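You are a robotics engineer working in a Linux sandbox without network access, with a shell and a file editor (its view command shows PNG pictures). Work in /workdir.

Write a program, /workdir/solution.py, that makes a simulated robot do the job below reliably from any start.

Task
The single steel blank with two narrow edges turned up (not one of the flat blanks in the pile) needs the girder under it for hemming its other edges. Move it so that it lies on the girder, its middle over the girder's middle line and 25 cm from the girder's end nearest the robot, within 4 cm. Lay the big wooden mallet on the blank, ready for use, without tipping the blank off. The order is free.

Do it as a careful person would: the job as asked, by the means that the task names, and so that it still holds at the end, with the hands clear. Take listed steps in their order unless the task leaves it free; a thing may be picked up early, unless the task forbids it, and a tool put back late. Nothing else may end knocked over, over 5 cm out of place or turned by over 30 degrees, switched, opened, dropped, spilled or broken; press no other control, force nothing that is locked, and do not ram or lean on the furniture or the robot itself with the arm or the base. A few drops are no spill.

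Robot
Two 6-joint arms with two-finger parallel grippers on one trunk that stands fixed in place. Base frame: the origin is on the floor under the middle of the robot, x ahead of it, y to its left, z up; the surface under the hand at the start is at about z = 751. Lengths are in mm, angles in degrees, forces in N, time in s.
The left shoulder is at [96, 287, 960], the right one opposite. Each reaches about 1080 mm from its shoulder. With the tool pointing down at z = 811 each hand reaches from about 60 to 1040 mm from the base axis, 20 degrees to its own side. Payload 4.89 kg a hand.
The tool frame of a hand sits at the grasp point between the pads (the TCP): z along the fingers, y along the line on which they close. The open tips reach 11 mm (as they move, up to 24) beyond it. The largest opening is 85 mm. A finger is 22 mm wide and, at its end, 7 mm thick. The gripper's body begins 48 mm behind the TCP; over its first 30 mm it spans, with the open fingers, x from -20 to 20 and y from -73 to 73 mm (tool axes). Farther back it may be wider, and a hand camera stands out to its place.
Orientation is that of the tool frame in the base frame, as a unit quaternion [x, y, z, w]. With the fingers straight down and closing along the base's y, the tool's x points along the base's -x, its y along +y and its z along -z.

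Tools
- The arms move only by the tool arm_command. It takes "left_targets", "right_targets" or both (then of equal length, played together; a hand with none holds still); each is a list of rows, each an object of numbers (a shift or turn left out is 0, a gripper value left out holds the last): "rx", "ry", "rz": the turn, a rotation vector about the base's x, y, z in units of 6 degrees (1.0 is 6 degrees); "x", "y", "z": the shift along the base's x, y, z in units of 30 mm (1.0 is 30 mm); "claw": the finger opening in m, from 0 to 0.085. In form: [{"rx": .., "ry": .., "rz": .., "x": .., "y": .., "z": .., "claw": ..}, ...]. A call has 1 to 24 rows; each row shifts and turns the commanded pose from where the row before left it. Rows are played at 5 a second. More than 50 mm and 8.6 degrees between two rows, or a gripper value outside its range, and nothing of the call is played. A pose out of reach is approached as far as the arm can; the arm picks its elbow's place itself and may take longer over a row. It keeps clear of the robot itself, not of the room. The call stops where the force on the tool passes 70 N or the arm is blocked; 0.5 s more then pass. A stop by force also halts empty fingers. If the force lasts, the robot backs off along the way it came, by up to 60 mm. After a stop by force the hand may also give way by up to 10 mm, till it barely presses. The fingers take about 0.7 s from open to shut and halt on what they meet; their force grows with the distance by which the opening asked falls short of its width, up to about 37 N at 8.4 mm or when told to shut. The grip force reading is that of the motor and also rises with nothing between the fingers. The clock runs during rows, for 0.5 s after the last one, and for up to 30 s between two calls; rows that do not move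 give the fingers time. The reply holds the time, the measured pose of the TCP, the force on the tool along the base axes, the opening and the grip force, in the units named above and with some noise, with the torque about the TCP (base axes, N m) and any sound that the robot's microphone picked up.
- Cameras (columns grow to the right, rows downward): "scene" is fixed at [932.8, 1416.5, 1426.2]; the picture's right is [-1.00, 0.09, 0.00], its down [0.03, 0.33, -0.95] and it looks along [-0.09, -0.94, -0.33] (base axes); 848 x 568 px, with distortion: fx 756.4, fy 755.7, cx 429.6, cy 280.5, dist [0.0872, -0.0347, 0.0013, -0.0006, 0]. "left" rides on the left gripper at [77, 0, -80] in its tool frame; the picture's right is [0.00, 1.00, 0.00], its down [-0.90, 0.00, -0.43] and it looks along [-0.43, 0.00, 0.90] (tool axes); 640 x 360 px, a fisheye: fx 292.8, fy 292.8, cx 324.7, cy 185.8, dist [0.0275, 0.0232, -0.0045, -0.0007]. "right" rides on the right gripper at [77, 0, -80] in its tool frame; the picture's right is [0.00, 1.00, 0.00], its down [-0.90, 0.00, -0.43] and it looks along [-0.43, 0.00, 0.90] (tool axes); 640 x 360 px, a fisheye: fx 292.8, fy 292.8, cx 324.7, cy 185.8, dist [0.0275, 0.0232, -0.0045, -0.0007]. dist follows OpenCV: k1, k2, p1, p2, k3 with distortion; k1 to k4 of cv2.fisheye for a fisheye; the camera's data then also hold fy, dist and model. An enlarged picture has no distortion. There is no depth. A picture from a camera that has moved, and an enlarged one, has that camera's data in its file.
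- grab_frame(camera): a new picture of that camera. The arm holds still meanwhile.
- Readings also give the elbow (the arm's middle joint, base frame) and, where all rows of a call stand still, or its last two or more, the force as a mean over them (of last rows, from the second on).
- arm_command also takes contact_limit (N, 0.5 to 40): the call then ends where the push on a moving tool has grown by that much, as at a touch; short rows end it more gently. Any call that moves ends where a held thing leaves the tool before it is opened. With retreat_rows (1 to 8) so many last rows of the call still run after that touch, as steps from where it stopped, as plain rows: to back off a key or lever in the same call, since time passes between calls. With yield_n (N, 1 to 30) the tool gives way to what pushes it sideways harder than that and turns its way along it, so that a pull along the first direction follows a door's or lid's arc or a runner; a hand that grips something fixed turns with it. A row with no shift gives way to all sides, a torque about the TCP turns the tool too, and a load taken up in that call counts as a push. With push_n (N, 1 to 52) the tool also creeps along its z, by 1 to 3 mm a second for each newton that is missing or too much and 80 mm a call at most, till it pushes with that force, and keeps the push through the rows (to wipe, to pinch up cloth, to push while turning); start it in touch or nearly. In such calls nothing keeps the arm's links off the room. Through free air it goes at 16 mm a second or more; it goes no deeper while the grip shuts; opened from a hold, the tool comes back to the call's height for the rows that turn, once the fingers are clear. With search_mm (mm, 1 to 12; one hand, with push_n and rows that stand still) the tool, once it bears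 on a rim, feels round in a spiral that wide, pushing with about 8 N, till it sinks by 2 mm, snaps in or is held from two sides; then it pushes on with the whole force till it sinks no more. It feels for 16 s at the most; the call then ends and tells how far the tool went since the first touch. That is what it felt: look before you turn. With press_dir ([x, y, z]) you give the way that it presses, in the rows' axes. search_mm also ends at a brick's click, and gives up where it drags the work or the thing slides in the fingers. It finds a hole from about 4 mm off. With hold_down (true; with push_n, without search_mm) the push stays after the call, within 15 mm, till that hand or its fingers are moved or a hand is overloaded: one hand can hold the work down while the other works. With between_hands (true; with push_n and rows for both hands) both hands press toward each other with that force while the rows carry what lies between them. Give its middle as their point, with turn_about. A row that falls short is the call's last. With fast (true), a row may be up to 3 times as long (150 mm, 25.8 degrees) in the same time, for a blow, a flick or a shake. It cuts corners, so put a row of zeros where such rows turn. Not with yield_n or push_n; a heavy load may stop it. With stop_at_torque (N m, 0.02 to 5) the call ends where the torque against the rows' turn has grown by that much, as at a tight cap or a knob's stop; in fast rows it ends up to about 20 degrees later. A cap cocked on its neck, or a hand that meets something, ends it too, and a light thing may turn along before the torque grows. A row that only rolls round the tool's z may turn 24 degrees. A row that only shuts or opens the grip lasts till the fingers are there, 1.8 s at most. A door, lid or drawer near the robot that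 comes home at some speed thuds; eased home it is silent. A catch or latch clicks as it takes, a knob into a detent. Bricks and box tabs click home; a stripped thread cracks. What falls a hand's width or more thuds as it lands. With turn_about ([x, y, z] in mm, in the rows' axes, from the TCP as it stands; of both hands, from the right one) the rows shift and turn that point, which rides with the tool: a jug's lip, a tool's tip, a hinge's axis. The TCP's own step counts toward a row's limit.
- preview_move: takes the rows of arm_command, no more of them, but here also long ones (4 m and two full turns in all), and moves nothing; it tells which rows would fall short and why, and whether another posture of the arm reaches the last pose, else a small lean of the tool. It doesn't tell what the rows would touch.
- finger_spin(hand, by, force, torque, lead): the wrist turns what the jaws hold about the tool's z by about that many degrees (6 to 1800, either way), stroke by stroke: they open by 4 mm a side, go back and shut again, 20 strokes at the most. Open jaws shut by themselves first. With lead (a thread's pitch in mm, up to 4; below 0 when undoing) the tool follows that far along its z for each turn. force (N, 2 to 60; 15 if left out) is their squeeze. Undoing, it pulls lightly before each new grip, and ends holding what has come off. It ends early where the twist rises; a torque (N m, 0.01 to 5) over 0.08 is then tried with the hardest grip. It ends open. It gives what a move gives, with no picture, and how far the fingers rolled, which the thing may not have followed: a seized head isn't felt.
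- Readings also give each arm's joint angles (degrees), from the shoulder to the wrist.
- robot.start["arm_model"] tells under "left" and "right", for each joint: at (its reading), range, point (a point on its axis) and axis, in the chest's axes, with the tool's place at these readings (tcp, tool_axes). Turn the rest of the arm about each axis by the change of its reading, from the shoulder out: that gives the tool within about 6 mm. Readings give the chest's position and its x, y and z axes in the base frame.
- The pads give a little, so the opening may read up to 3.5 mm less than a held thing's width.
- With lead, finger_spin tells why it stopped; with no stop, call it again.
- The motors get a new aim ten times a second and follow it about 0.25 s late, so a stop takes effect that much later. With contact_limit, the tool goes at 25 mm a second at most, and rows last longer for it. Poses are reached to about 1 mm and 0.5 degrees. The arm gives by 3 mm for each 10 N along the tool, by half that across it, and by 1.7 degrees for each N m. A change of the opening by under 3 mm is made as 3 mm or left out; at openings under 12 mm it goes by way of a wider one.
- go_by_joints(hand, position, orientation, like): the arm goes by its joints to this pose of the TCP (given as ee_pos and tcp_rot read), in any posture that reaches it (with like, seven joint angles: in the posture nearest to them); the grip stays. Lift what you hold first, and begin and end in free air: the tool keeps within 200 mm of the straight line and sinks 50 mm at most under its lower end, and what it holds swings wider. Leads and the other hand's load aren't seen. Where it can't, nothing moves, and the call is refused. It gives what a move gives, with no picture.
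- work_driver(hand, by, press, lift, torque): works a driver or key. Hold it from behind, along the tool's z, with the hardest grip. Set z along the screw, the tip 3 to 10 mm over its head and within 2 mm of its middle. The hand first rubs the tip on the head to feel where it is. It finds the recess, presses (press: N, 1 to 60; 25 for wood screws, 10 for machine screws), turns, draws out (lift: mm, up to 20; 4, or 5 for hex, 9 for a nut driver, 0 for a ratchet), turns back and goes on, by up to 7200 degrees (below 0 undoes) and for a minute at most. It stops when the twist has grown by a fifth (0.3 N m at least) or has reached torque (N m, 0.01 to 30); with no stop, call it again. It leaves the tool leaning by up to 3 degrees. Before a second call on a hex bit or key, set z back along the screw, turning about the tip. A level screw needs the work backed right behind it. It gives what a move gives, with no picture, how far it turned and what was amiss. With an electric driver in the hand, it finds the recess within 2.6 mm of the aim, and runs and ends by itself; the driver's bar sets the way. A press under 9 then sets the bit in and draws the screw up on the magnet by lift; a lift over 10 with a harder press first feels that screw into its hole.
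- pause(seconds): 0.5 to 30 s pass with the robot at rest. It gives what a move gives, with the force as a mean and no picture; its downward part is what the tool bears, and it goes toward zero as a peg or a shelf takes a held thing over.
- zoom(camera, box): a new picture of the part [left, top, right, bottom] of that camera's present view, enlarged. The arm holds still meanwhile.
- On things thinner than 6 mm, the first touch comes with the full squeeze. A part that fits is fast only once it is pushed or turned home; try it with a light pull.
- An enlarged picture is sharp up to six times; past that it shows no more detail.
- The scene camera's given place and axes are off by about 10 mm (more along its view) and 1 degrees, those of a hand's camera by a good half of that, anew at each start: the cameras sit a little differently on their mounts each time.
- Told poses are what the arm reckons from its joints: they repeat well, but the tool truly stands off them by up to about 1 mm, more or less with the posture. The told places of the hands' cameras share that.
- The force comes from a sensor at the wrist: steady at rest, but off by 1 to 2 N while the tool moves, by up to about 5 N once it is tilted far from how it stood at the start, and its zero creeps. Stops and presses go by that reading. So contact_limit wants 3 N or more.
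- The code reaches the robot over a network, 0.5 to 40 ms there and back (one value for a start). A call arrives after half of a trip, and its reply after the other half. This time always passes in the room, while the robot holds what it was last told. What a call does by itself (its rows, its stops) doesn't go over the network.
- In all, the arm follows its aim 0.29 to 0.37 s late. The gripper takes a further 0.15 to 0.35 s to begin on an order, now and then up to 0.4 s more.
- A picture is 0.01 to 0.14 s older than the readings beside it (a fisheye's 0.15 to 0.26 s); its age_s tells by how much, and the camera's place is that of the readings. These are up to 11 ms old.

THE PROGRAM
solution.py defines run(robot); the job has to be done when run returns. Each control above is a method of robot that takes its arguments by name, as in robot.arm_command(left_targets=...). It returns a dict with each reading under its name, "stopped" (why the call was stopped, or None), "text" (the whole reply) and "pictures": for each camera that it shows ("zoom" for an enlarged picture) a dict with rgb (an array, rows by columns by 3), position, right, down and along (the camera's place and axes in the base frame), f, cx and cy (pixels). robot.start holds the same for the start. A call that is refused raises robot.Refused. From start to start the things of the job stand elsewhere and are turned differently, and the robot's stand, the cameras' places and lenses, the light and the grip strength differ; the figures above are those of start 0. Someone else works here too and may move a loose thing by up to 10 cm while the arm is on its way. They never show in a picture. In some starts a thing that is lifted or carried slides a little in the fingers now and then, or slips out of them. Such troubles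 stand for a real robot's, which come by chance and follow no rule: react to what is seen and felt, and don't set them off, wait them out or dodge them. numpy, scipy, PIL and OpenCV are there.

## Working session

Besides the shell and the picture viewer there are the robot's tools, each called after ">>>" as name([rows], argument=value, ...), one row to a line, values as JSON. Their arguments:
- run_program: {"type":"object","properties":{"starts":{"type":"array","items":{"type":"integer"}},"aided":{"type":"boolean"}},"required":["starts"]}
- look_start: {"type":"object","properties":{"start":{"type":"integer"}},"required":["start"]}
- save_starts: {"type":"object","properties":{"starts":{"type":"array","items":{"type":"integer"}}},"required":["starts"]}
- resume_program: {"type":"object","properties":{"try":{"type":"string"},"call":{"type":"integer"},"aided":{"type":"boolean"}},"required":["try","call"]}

Start 0 reads:
time: 0.0
left_ee_pos: [549.1, 412.6, 1154.4]
left_tcp_rot: [0.0, 1.0, 0.0, -0.001]
left_ft_force: [0.0, 0.0, 0.0]
left_torque: [0.0, 0.0, 0.0]
left_width: 85.2
left_gripper_force: 0.0
left_joint angles: [-15.0, -2.8, 0.0, 91.1, 88.2, 90.0, -15.0]
left_elbow: [40.9, 408.1, 1384.2]
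right_ee_pos: [543.4, -137.8, 1159.5]
right_tcp_rot: [0.0, 1.0, 0.0, 0.0]
right_ft_force: [0.0, 0.0, 0.0]
right_torque: [0.0, 0.0, 0.0]
right_width: 85.2
right_gripper_force: 0.0
right_joint angles: [16.4, 7.0, 0.0, 80.1, 87.1, 90.0, 16.4]
right_elbow: [108.0, -399.0, 1382.0]
chest position: [-0.1, -0.0, 960.1]
chest axes: [[1.0, 0.0, 0.0], [0.0, 1.0, 0.0], [0.0, 0.0, 1.0]]
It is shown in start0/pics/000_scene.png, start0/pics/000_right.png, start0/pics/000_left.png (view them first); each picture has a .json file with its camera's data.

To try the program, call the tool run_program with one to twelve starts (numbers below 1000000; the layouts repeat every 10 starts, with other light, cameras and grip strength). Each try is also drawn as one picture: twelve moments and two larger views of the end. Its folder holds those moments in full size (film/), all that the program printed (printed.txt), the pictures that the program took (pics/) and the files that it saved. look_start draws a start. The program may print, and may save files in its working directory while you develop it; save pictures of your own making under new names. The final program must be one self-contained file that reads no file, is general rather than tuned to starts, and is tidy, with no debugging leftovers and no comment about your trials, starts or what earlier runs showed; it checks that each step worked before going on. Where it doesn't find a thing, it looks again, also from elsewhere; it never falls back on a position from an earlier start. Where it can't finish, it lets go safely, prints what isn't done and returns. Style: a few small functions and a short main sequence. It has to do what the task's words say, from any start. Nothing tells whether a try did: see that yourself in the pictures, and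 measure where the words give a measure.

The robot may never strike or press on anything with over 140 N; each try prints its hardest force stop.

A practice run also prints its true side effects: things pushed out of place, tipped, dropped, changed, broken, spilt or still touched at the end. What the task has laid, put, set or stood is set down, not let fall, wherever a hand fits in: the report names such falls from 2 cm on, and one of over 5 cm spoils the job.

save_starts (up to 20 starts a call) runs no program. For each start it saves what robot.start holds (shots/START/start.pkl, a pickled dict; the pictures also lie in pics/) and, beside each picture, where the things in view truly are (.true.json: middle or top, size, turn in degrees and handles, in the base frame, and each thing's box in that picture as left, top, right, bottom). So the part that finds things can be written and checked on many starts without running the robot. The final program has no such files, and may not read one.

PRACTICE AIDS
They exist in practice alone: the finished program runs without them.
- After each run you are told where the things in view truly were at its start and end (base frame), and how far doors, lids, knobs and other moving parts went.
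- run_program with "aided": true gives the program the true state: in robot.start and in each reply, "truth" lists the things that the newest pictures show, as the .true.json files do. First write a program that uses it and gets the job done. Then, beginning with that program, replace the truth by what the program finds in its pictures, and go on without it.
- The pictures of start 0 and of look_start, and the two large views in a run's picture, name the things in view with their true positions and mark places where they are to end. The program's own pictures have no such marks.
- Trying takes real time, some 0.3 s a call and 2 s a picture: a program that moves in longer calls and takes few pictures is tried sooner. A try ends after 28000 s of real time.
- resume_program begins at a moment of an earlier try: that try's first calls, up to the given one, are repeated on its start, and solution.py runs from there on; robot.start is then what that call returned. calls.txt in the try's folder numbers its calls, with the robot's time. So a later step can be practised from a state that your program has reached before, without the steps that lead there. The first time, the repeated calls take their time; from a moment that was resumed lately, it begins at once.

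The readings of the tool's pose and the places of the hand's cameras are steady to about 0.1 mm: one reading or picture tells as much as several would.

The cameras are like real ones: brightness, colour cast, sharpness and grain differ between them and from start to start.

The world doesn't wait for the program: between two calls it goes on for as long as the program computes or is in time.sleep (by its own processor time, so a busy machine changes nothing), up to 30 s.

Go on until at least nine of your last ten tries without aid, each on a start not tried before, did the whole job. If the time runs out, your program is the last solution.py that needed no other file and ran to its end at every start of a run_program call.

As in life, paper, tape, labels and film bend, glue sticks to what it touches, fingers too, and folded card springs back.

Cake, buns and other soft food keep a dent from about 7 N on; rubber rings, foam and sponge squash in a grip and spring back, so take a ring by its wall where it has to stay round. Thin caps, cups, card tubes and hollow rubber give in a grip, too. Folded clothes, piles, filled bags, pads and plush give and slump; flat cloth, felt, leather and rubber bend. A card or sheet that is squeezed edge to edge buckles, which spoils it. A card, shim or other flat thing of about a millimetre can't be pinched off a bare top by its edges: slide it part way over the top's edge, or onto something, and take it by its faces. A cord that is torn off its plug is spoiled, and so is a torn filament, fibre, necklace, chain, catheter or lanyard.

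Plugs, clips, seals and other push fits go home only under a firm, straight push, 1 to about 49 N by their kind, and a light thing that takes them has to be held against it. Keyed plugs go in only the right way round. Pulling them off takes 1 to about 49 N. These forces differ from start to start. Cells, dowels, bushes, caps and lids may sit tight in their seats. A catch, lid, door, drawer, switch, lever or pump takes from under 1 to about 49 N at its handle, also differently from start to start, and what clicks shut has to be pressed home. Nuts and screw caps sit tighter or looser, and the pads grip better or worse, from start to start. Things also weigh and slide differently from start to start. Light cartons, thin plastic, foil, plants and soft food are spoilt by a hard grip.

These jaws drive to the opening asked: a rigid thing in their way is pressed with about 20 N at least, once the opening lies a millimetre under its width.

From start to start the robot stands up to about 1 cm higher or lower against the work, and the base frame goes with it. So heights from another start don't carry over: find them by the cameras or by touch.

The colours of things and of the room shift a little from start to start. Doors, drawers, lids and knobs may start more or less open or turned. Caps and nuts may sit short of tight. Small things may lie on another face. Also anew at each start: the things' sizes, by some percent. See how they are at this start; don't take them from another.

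```bash
cd /workdir; ls -laR . | head -50; cat start0/pics/*.json; nproc; free -g; python3 -V
```

```text
.:
total 16
drwxr-xr-x  4 agent agent 4096 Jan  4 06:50 .
drwxr-xr-x 22 root  root  4096 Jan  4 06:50 ..
drwxr-xr-x  2 agent agent 4096 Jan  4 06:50 pics
drwxr-xr-x  3 agent agent 4096 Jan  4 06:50 start0

./pics:
total 8
drwxr-xr-x 2 agent agent 4096 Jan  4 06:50 .
drwxr-xr-x 4 agent agent 4096 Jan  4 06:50 ..

./start0:
total 12
drwxr-xr-x 3 agent agent 4096 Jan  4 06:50 .
drwxr-xr-x 4 agent agent 4096 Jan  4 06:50 ..
drwxr-xr-x 2 agent agent 4096 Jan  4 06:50 pics

./start0/pics:
total 1288
drwxr-xr-x 2 agent agent   4096 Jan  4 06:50 .
drwxr-xr-x 3 agent agent   4096 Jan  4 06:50 ..
-rw-r--r-- 1 agent agent    270 Jan  1  1970 000_left.json
-rw-r--r-- 1 agent agent 353568 Jan  1  1970 000_left.png
-rw-r--r-- 1 agent agent    269 Jan  1  1970 000_right.json
-rw-r--r-- 1 agent agent 314107 Jan  1  1970 000_right.png
-rw-r--r-- 1 agent agent    276 Jan  1  1970 000_scene.json
-rw-r--r-- 1 agent agent 622606 Jan  1  1970 000_scene.png
{"position": [472.2, 412.6, 1233.3], "right": [-0.0008, 1.0, 0.0005], "down": [0.9032, 0.0005, 0.4292], "along": [0.4292, 0.0008, -0.9032], "f": 292.8, "cx": 324.7, "cy": 185.8, "fy": 292.8, "dist": [0.0275, 0.0232, -0.0045, -0.0007], "model": "fisheye", "age_s": 0.193}{"position": [465.8, -138.0, 1239.7], "right": [-0.0006, 1.0, 0.0011], "down": [0.9027, -0.0, 0.4304], "along": [0.4304, 0.0012, -0.9027], "f": 292.8, "cx": 324.7, "cy": 185.8, "fy": 292.8, "dist": [0.0275, 0.0232, -0.0045, -0.0007], "model": "fisheye", "age_s": 0.183}{"position": [932.8, 1416.5, 1426.2], "right": [-0.9959, 0.0904, 0.0], "down": [0.0295, 0.3252, -0.9452], "along": [-0.0854, -0.9413, -0.3265], "f": 756.4, "cx": 429.6, "cy": 280.5, "fy": 755.7, "dist": [0.0872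, -0.0347, 0.0013, -0.0006, 0], "model": "radial", "age_s": 0.043}2
               total        used        free      shared  buff/cache   available
Mem:               3           0           3           0           0           3
Swap:              0           0           0
Python 3.13.15
```

View /workdir/start0/pics/000_scene.png

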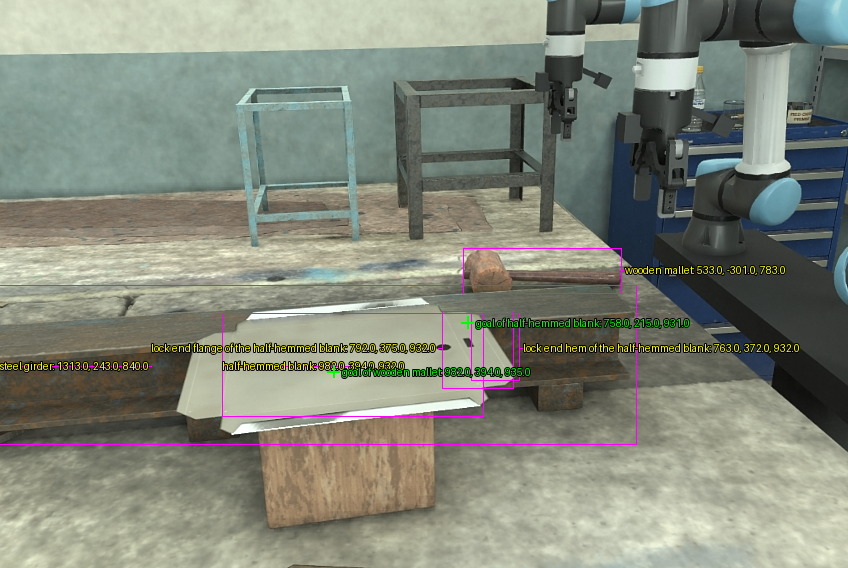

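View /workdir/start0/pics/000_right.png

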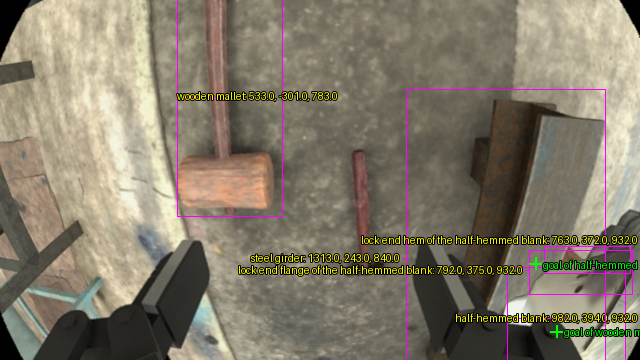

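View /workdir/start0/pics/000_left.png

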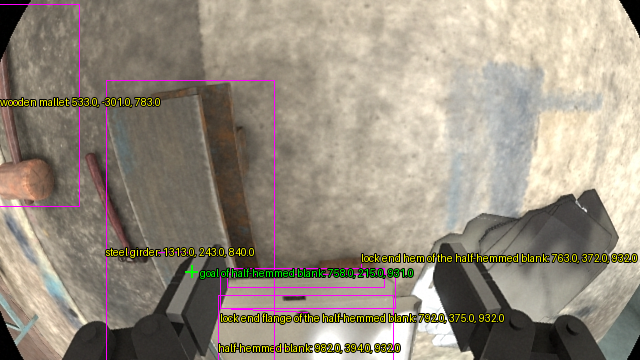

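>>> save_starts(starts=[0,1,2,3,4,5,6,7,8,9,10,11,12,13,14,15,16,17,18,19])

```text
shots/0: start.pkl, pics/000_scene.true.json, pics/000_right.true.json, pics/000_left.true.json
shots/1: start.pkl, pics/000_scene.true.json, pics/000_right.true.json, pics/000_left.true.json
shots/2: start.pkl, pics/000_scene.true.json, pics/000_right.true.json, pics/000_left.true.json
shots/3: start.pkl, pics/000_scene.true.json, pics/000_right.true.json, pics/000_left.true.json
shots/4: start.pkl, pics/000_scene.true.json, pics/000_right.true.json, pics/000_left.true.json
shots/5: start.pkl, pics/000_scene.true.json, pics/000_right.true.json, pics/000_left.true.json
shots/6: start.pkl, pics/000_scene.true.json, pics/000_right.true.json, pics/000_left.true.json
shots/7: start.pkl, pics/000_scene.true.json, pics/000_right.true.json, pics/000_left.true.json
shots/8: start.pkl, pics/000_scene.true.json, pics/000_right.true.json, pics/000_left.true.json
shots/9: start.pkl, pics/000_scene.true.json, pics/000_right.true.json, pics/000_left.true.json
shots/10: start.pkl, pics/000_scene.true.json, pics/000_right.true.json, pics/000_left.true.json
shots/11: start.pkl, pics/000_scene.true.json, pics/000_right.true.json, pics/000_left.true.json
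shots/12: start.pkl, pics/000_scene.true.json, pics/000_right.true.json, pics/000_left.true.json
shots/13: start.pkl, pics/000_scene.true.json, pics/000_right.true.json, pics/000_left.true.json
shots/14: start.pkl, pics/000_scene.true.json, pics/000_right.true.json, pics/000_left.true.json
shots/15: start.pkl, pics/000_scene.true.json, pics/000_right.true.json, pics/000_left.true.json
shots/16: start.pkl, pics/000_scene.true.json, pics/000_right.true.json, pics/000_left.true.json
shots/17: start.pkl, pics/000_scene.true.json, pics/000_right.true.json, pics/000_left.true.json
shots/18: start.pkl, pics/000_scene.true.json, pics/000_right.true.json, pics/000_left.true.json
shots/19: start.pkl, pics/000_scene.true.json, pics/000_right.true.json, pics/000_left.true.json
```

```bash
cd /workdir; ls -R . | head -60
```

```text
.:
pics
shots
start0

./pics:

./shots:
0
1
10
11
12
13
14
15
16
17
18
19
2
3
4
5
6
7
8
9

./shots/0:
pics
start.pkl

./shots/0/pics:
000_left.json
000_left.png
000_left.true.json
000_right.json
000_right.png
000_right.true.json
000_scene.json
000_scene.png
000_scene.true.json

./shots/1:
pics
start.pkl

./shots/1/pics:
000_left.json
000_left.png
000_left.true.json
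000_right.json
000_right.png
000_right.true.json
000_scene.json
000_scene.png
000_scene.true.json

./shots/10:
```

```bash
cd /workdir; cat shots/0/pics/*.true.json; echo; python3 -c "
import pickle
s=pickle.load(open('shots/0/start.pkl','rb'))
for k,v in s.items():
    if k=='pictures':
        for c,p in v.items(): print(c,{a:(b if a!='rgb' else b.shape) for a,b in p.items()})
    else: print(k,':',v)
"
```

```text
{"time_s": 0.0, "things": [{"name": "half-hemmed blank", "centre": [982.0, 394.0, 932.0], "size": [277.0, 338.0, 1.0], "yaw": -84.0, "tilt": 1, "foot_top_z": [929.0, 935.0], "box": [218, 295, 393, 397]}, {"name": "steel girder", "centre": [1313.0, 243.0, 840.0], "size": [133.0, 1600.0, 177.0], "yaw": -88.0, "tilt": 0, "foot_top_z": [751.0, 928.0], "box": [106, 80, 274, 422]}, {"name": "wooden mallet", "centre": [533.0, -301.0, 783.0], "size": [388.0, 156.0, 86.0], "yaw": 1.0, "tilt": 5, "foot_top_z": [725.0, 842.0], "box": [-26, 4, 79, 206]}, {"name": "lock end hem of the half-hemmed blank", "centre": [763.0, 372.0, 932.0], "moves": "turns", "axis": [-0.1, 0.99, 0.02], "pivot": [768.0, 372.0, 932.0], "now": -0.0, "shut_open": [0.0, 90.0], "box": [227, 268, 384, 287]}, {"name": "lock end flange of the half-hemmed blank", "centre": [792.0, 375.0, 932.0], "moves": "turns", "axis": [-0.1, 0.99, 0.02], "pivot": [814.0, 377.0, 932.0], "now": -0.0, "shut_open": [0.0, 90.0], "box": [220, 274, 395, 308]}]}{"time_s": 0.0, "things": [{"name": "half-hemmed blank", "centre": [982.0, 394.0, 932.0], "size": [277.0, 338.0, 1.0], "yaw": -84.0, "tilt": 1, "foot_top_z": [929.0, 935.0], "box": [507, 267, 625, 367]}, {"name": "steel girder", "centre": [1313.0, 243.0, 840.0], "size": [133.0, 1600.0, 177.0], "yaw": -88.0, "tilt": 0, "foot_top_z": [751.0, 928.0], "box": [406, 89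, 605, 423]}, {"name": "wooden mallet", "centre": [533.0, -301.0, 783.0], "size": [388.0, 156.0, 86.0], "yaw": 1.0, "tilt": 5, "foot_top_z": [725.0, 842.0], "box": [177, -26, 282, 216]}, {"name": "lock end hem of the half-hemmed blank", "centre": [763.0, 372.0, 932.0], "moves": "turns", "axis": [-0.1, 0.99, 0.02], "pivot": [768.0, 372.0, 932.0], "now": -0.0, "shut_open": [0.0, 90.0], "box": [544, 246, 630, 273]}, {"name": "lock end flange of the half-hemmed blank", "centre": [792.0, 375.0, 932.0], "moves": "turns", "axis": [-0.1, 0.99, 0.02], "pivot": [814.0, 377.0, 932.0], "now": -0.0, "shut_open": [0.0, 90.0], "box": [529, 250, 632, 294]}]}{"time_s": 0.0, "things": [{"name": "half-hemmed blank", "centre": [982.0, 394.0, 932.0], "size": [277.0, 338.0, 1.0], "yaw": -84.0, "tilt": 1, "foot_top_z": [929.0, 935.0], "box": [222, 313, 483, 416]}, {"name": "steel girder", "centre": [1313.0, 243.0, 840.0], "size": [133.0, 1600.0, 177.0], "yaw": -88.0, "tilt": 0, "foot_top_z": [751.0, 928.0], "box": [-7, 285, 636, 444]}, {"name": "wooden mallet", "centre": [533.0, -301.0, 783.0], "size": [388.0, 156.0, 86.0], "yaw": 1.0, "tilt": 5, "foot_top_z": [725.0, 842.0], "box": [463, 248, 621, 293]}, {"name": "lock end hem of the half-hemmed blank", "centre": [763.0, 372.0, 932.0], "moves": "turns", "axis": [-0.1, 0.99, 0.02], "pivot": [768.0, 372.0, 932.0], "now": -0.0, "shut_open": [0.0, 90.0], "box": [471, 313, 519, 380]}, {"name": "lock end flange of the half-hemmed blank", "centre": [792.0, 375.0, 932.0], "moves": "turns", "axis": [-0.1, 0.99, 0.02], "pivot": [814.0, 377.0, 932.0], "now": -0.0, "shut_open": [0.0, 90.0], "box": [442, 311, 513, 388]}]}
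stopped : None
text : time: 0.0
left_ee_pos: [549.1, 412.6, 1154.4]
left_tcp_rot: [0.0, 1.0, 0.0, -0.001]
left_ft_force: [0.0, 0.0, 0.0]
left_torque: [0.0, 0.0, 0.0]
left_width: 85.2
left_gripper_force: 0.0
left_joint angles: [-15.0, -2.8, 0.0, 91.1, 88.2, 90.0, -15.0]
left_elbow: [40.9, 408.1, 1384.2]
right_ee_pos: [543.4, -137.8, 1159.5]
right_tcp_rot: [0.0, 1.0, 0.0, 0.0]
right_ft_force: [0.0, 0.0, 0.0]
right_torque: [0.0, 0.0, 0.0]
right_width: 85.2
right_gripper_force: 0.0
right_joint angles: [16.4, 7.0, 0.0, 80.1, 87.1, 90.0, 16.4]
right_elbow: [108.0, -399.0, 1382.0]
chest position: [-0.1, -0.0, 960.1]
chest axes: [[1.0, 0.0, 0.0], [0.0, 1.0, 0.0], [0.0, 0.0, 1.0]]
time : 0.0
left_ee_pos : [549.1, 412.6, 1154.4]
left_tcp_rot : [0.0, 1.0, 0.0, -0.001]
left_ft_force : [0.0, 0.0, 0.0]
left_torque : [0.0, 0.0, 0.0]
left_width : 85.2
left_gripper_force : 0.0
left_joint angles : [-15.0, -2.8, 0.0, 91.1, 88.2, 90.0, -15.0]
left_elbow : [40.9, 408.1, 1384.2]
right_ee_pos : [543.4, -137.8, 1159.5]
right_tcp_rot : [0.0, 1.0, 0.0, 0.0]
right_ft_force : [0.0, 0.0, 0.0]
right_torque : [0.0, 0.0, 0.0]
right_width : 85.2
right_gripper_force : 0.0
right_joint angles : [16.4, 7.0, 0.0, 80.1, 87.1, 90.0, 16.4]
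right_elbow : [108.0, -399.0, 1382.0]
chest position : [-0.1, -0.0, 960.1]
chest axes : [[1.0, 0.0, 0.0], [0.0, 1.0, 0.0], [0.0, 0.0, 1.0]]
scene {'position': array([ 932.8, 1416.5, 1426.2]), 'right': array([-0.9959,  0.0904,  0.    ]), 'down': array([ 0.0295,  0.3252, -0.9452]), 'along': array([-0.0854, -0.9413, -0.3265]), 'f': 756.4, 'cx': 429.6, 'cy': 280.5, 'fy': 755.7, 'dist': array([ 0.0872, -0.0347,  0.0013, -0.0006,  0.    ]), 'model': 'radial', 'age_s': 0.043, 'rgb': (568, 848, 3)}
right {'position': array([ 465.8, -138. , 1239.7]), 'right': array([-6.0e-04,  1.0e+00,  1.1e-03]), 'down': array([ 0.9027, -0.    ,  0.4304]), 'along': array([ 0.4304,  0.0012, -0.9027]), 'f': 292.8, 'cx': 324.7, 'cy': 185.8, 'fy': 292.8, 'dist': array([ 0.0275,  0.0232, -0.0045, -0.0007]), 'model': 'fisheye', 'age_s': 0.183, 'rgb': (360, 640, 3)}
left {'position': array([ 472.2,  412.6, 1233.3]), 'right': array([-8.e-04,  1.e+00,  5.e-04]), 'down': array([9.032e-01, 5.000e-04, 4.292e-01]), 'along': array([ 4.292e-01,  8.000e-04, -9.032e-01]), 'f': 292.8, 'cx': 324.7, 'cy': 185.8, 'fy': 292.8, 'dist': array([ 0.0275,  0.0232, -0.0045, -0.0007]), 'model': 'fisheye', 'age_s': 0.193, 'rgb': (360, 640, 3)}
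arm_model : {'left': {'at': [-15.02, -2.85, 0.0, 91.08, 88.18, 89.99, -14.99], 'range': [[-170.0, 170.0], [-95.0, 112.0], [0.0, 0.0], [2.0, 164.0], [-66.0, 273.0], [-170.0, 170.0], [-175.0, 175.0]], 'point': [[60.0, 420.0, 0.0], [95.8, 286.7, 0.0], [95.8, 286.7, 0.0], [41.4, 407.8, 424.5], [419.8, 509.3, 436.6], [452.7, 386.6, 436.6], [549.2, 412.5, 336.5]], 'axis': [[0.0, 0.0, -1.0], [-0.2591, 0.9659, 0.0], [0.0, 0.0, 0.0], [-0.2591, 0.9659, 0.0], [0.2591, -0.9659, 0.0], [0.9659, 0.2591, -0.001], [0.0009, 0.0004, 1.0]], 'slides': [False, False, False, False, False, False, False], 'tcp': [549.1, 412.4, 194.4], 'tool_axes': [[-1.0, -0.0004, 0.0009], [-0.0004, 1.0, -0.0004], [-0.0009, -0.0004, -1.0]]}, 'right': {'at': [16.42, 7.01, 0.0, 80.11, 87.13, 90.0, 16.42], 'range': [[-170.0, 170.0], [-95.0, 112.0], [0.0, 0.0], [2.0, 164.0], [-66.0, 273.0], [-170.0, 170.0], [-175.0, 175.0]], 'point': [[60.0, -420.0, 0.0], [21.0, -287.6, 0.0], [21.0, -287.6, 0.0], [107.8, -398.6, 421.8], [483.3, -288.0, 441.5], [447.4, -166.1, 441.5], [543.3, -137.9, 341.5]], 'axis': [[0.0, 0.0, 1.0], [-0.2827, 0.9592, 0.0], [0.0, 0.0, 0.0], [-0.2827, 0.9592, 0.0], [0.2827, -0.9592, 0.0], [-0.9592, -0.2827, -0.0002], [0.0002, 0.0001, -1.0]], 'slides': [False, False, False, False, False, False, False], 'tcp': [543.4, -137.8, 199.5], 'tool_axes': [[-1.0, 0.0, -0.0002], [0.0, 1.0, 0.0001], [0.0002, 0.0001, -1.0]]}}
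```

```bash
cd /workdir; mkdir -p dev; cat > dev/mont.py <<'E'
import sys,cv2,numpy as np
def mont(ims,cols,out,scale=1):
    ims=[cv2.resize(i,None,fx=scale,fy=scale,interpolation=cv2.INTER_AREA) for i in ims]
    h=max(i.shape[0] for i in ims);w=max(i.shape[1] for i in ims)
    rows=(len(ims)+cols-1)//cols
    M=np.zeros((rows*h,cols*w,3),np.uint8)
    for k,i in enumerate(ims):
        if i.ndim==2:i=cv2.cvtColor(i,cv2.COLOR_GRAY2BGR)
        M[k//cols*h:k//cols*h+i.shape[0],k%cols*w:k%cols*w+i.shape[1]]=i
    cv2.imwrite(out,M)
if __name__=='__main__':
    mont([cv2.imread(f) for f in sys.argv[4:]],int(sys.argv[2]),sys.argv[1],float(sys.argv[3]))
E
python3 dev/mont.py dev/m_scene.png 3 0.75 shots/{0..9}/pics/000_scene.png
python3 dev/mont.py dev/m_left.png 3 1 shots/{0..9}/pics/000_left.png
python3 dev/mont.py dev/m_right.png 3 1 shots/{0..9}/pics/000_right.png
```

```text
(no output)
```

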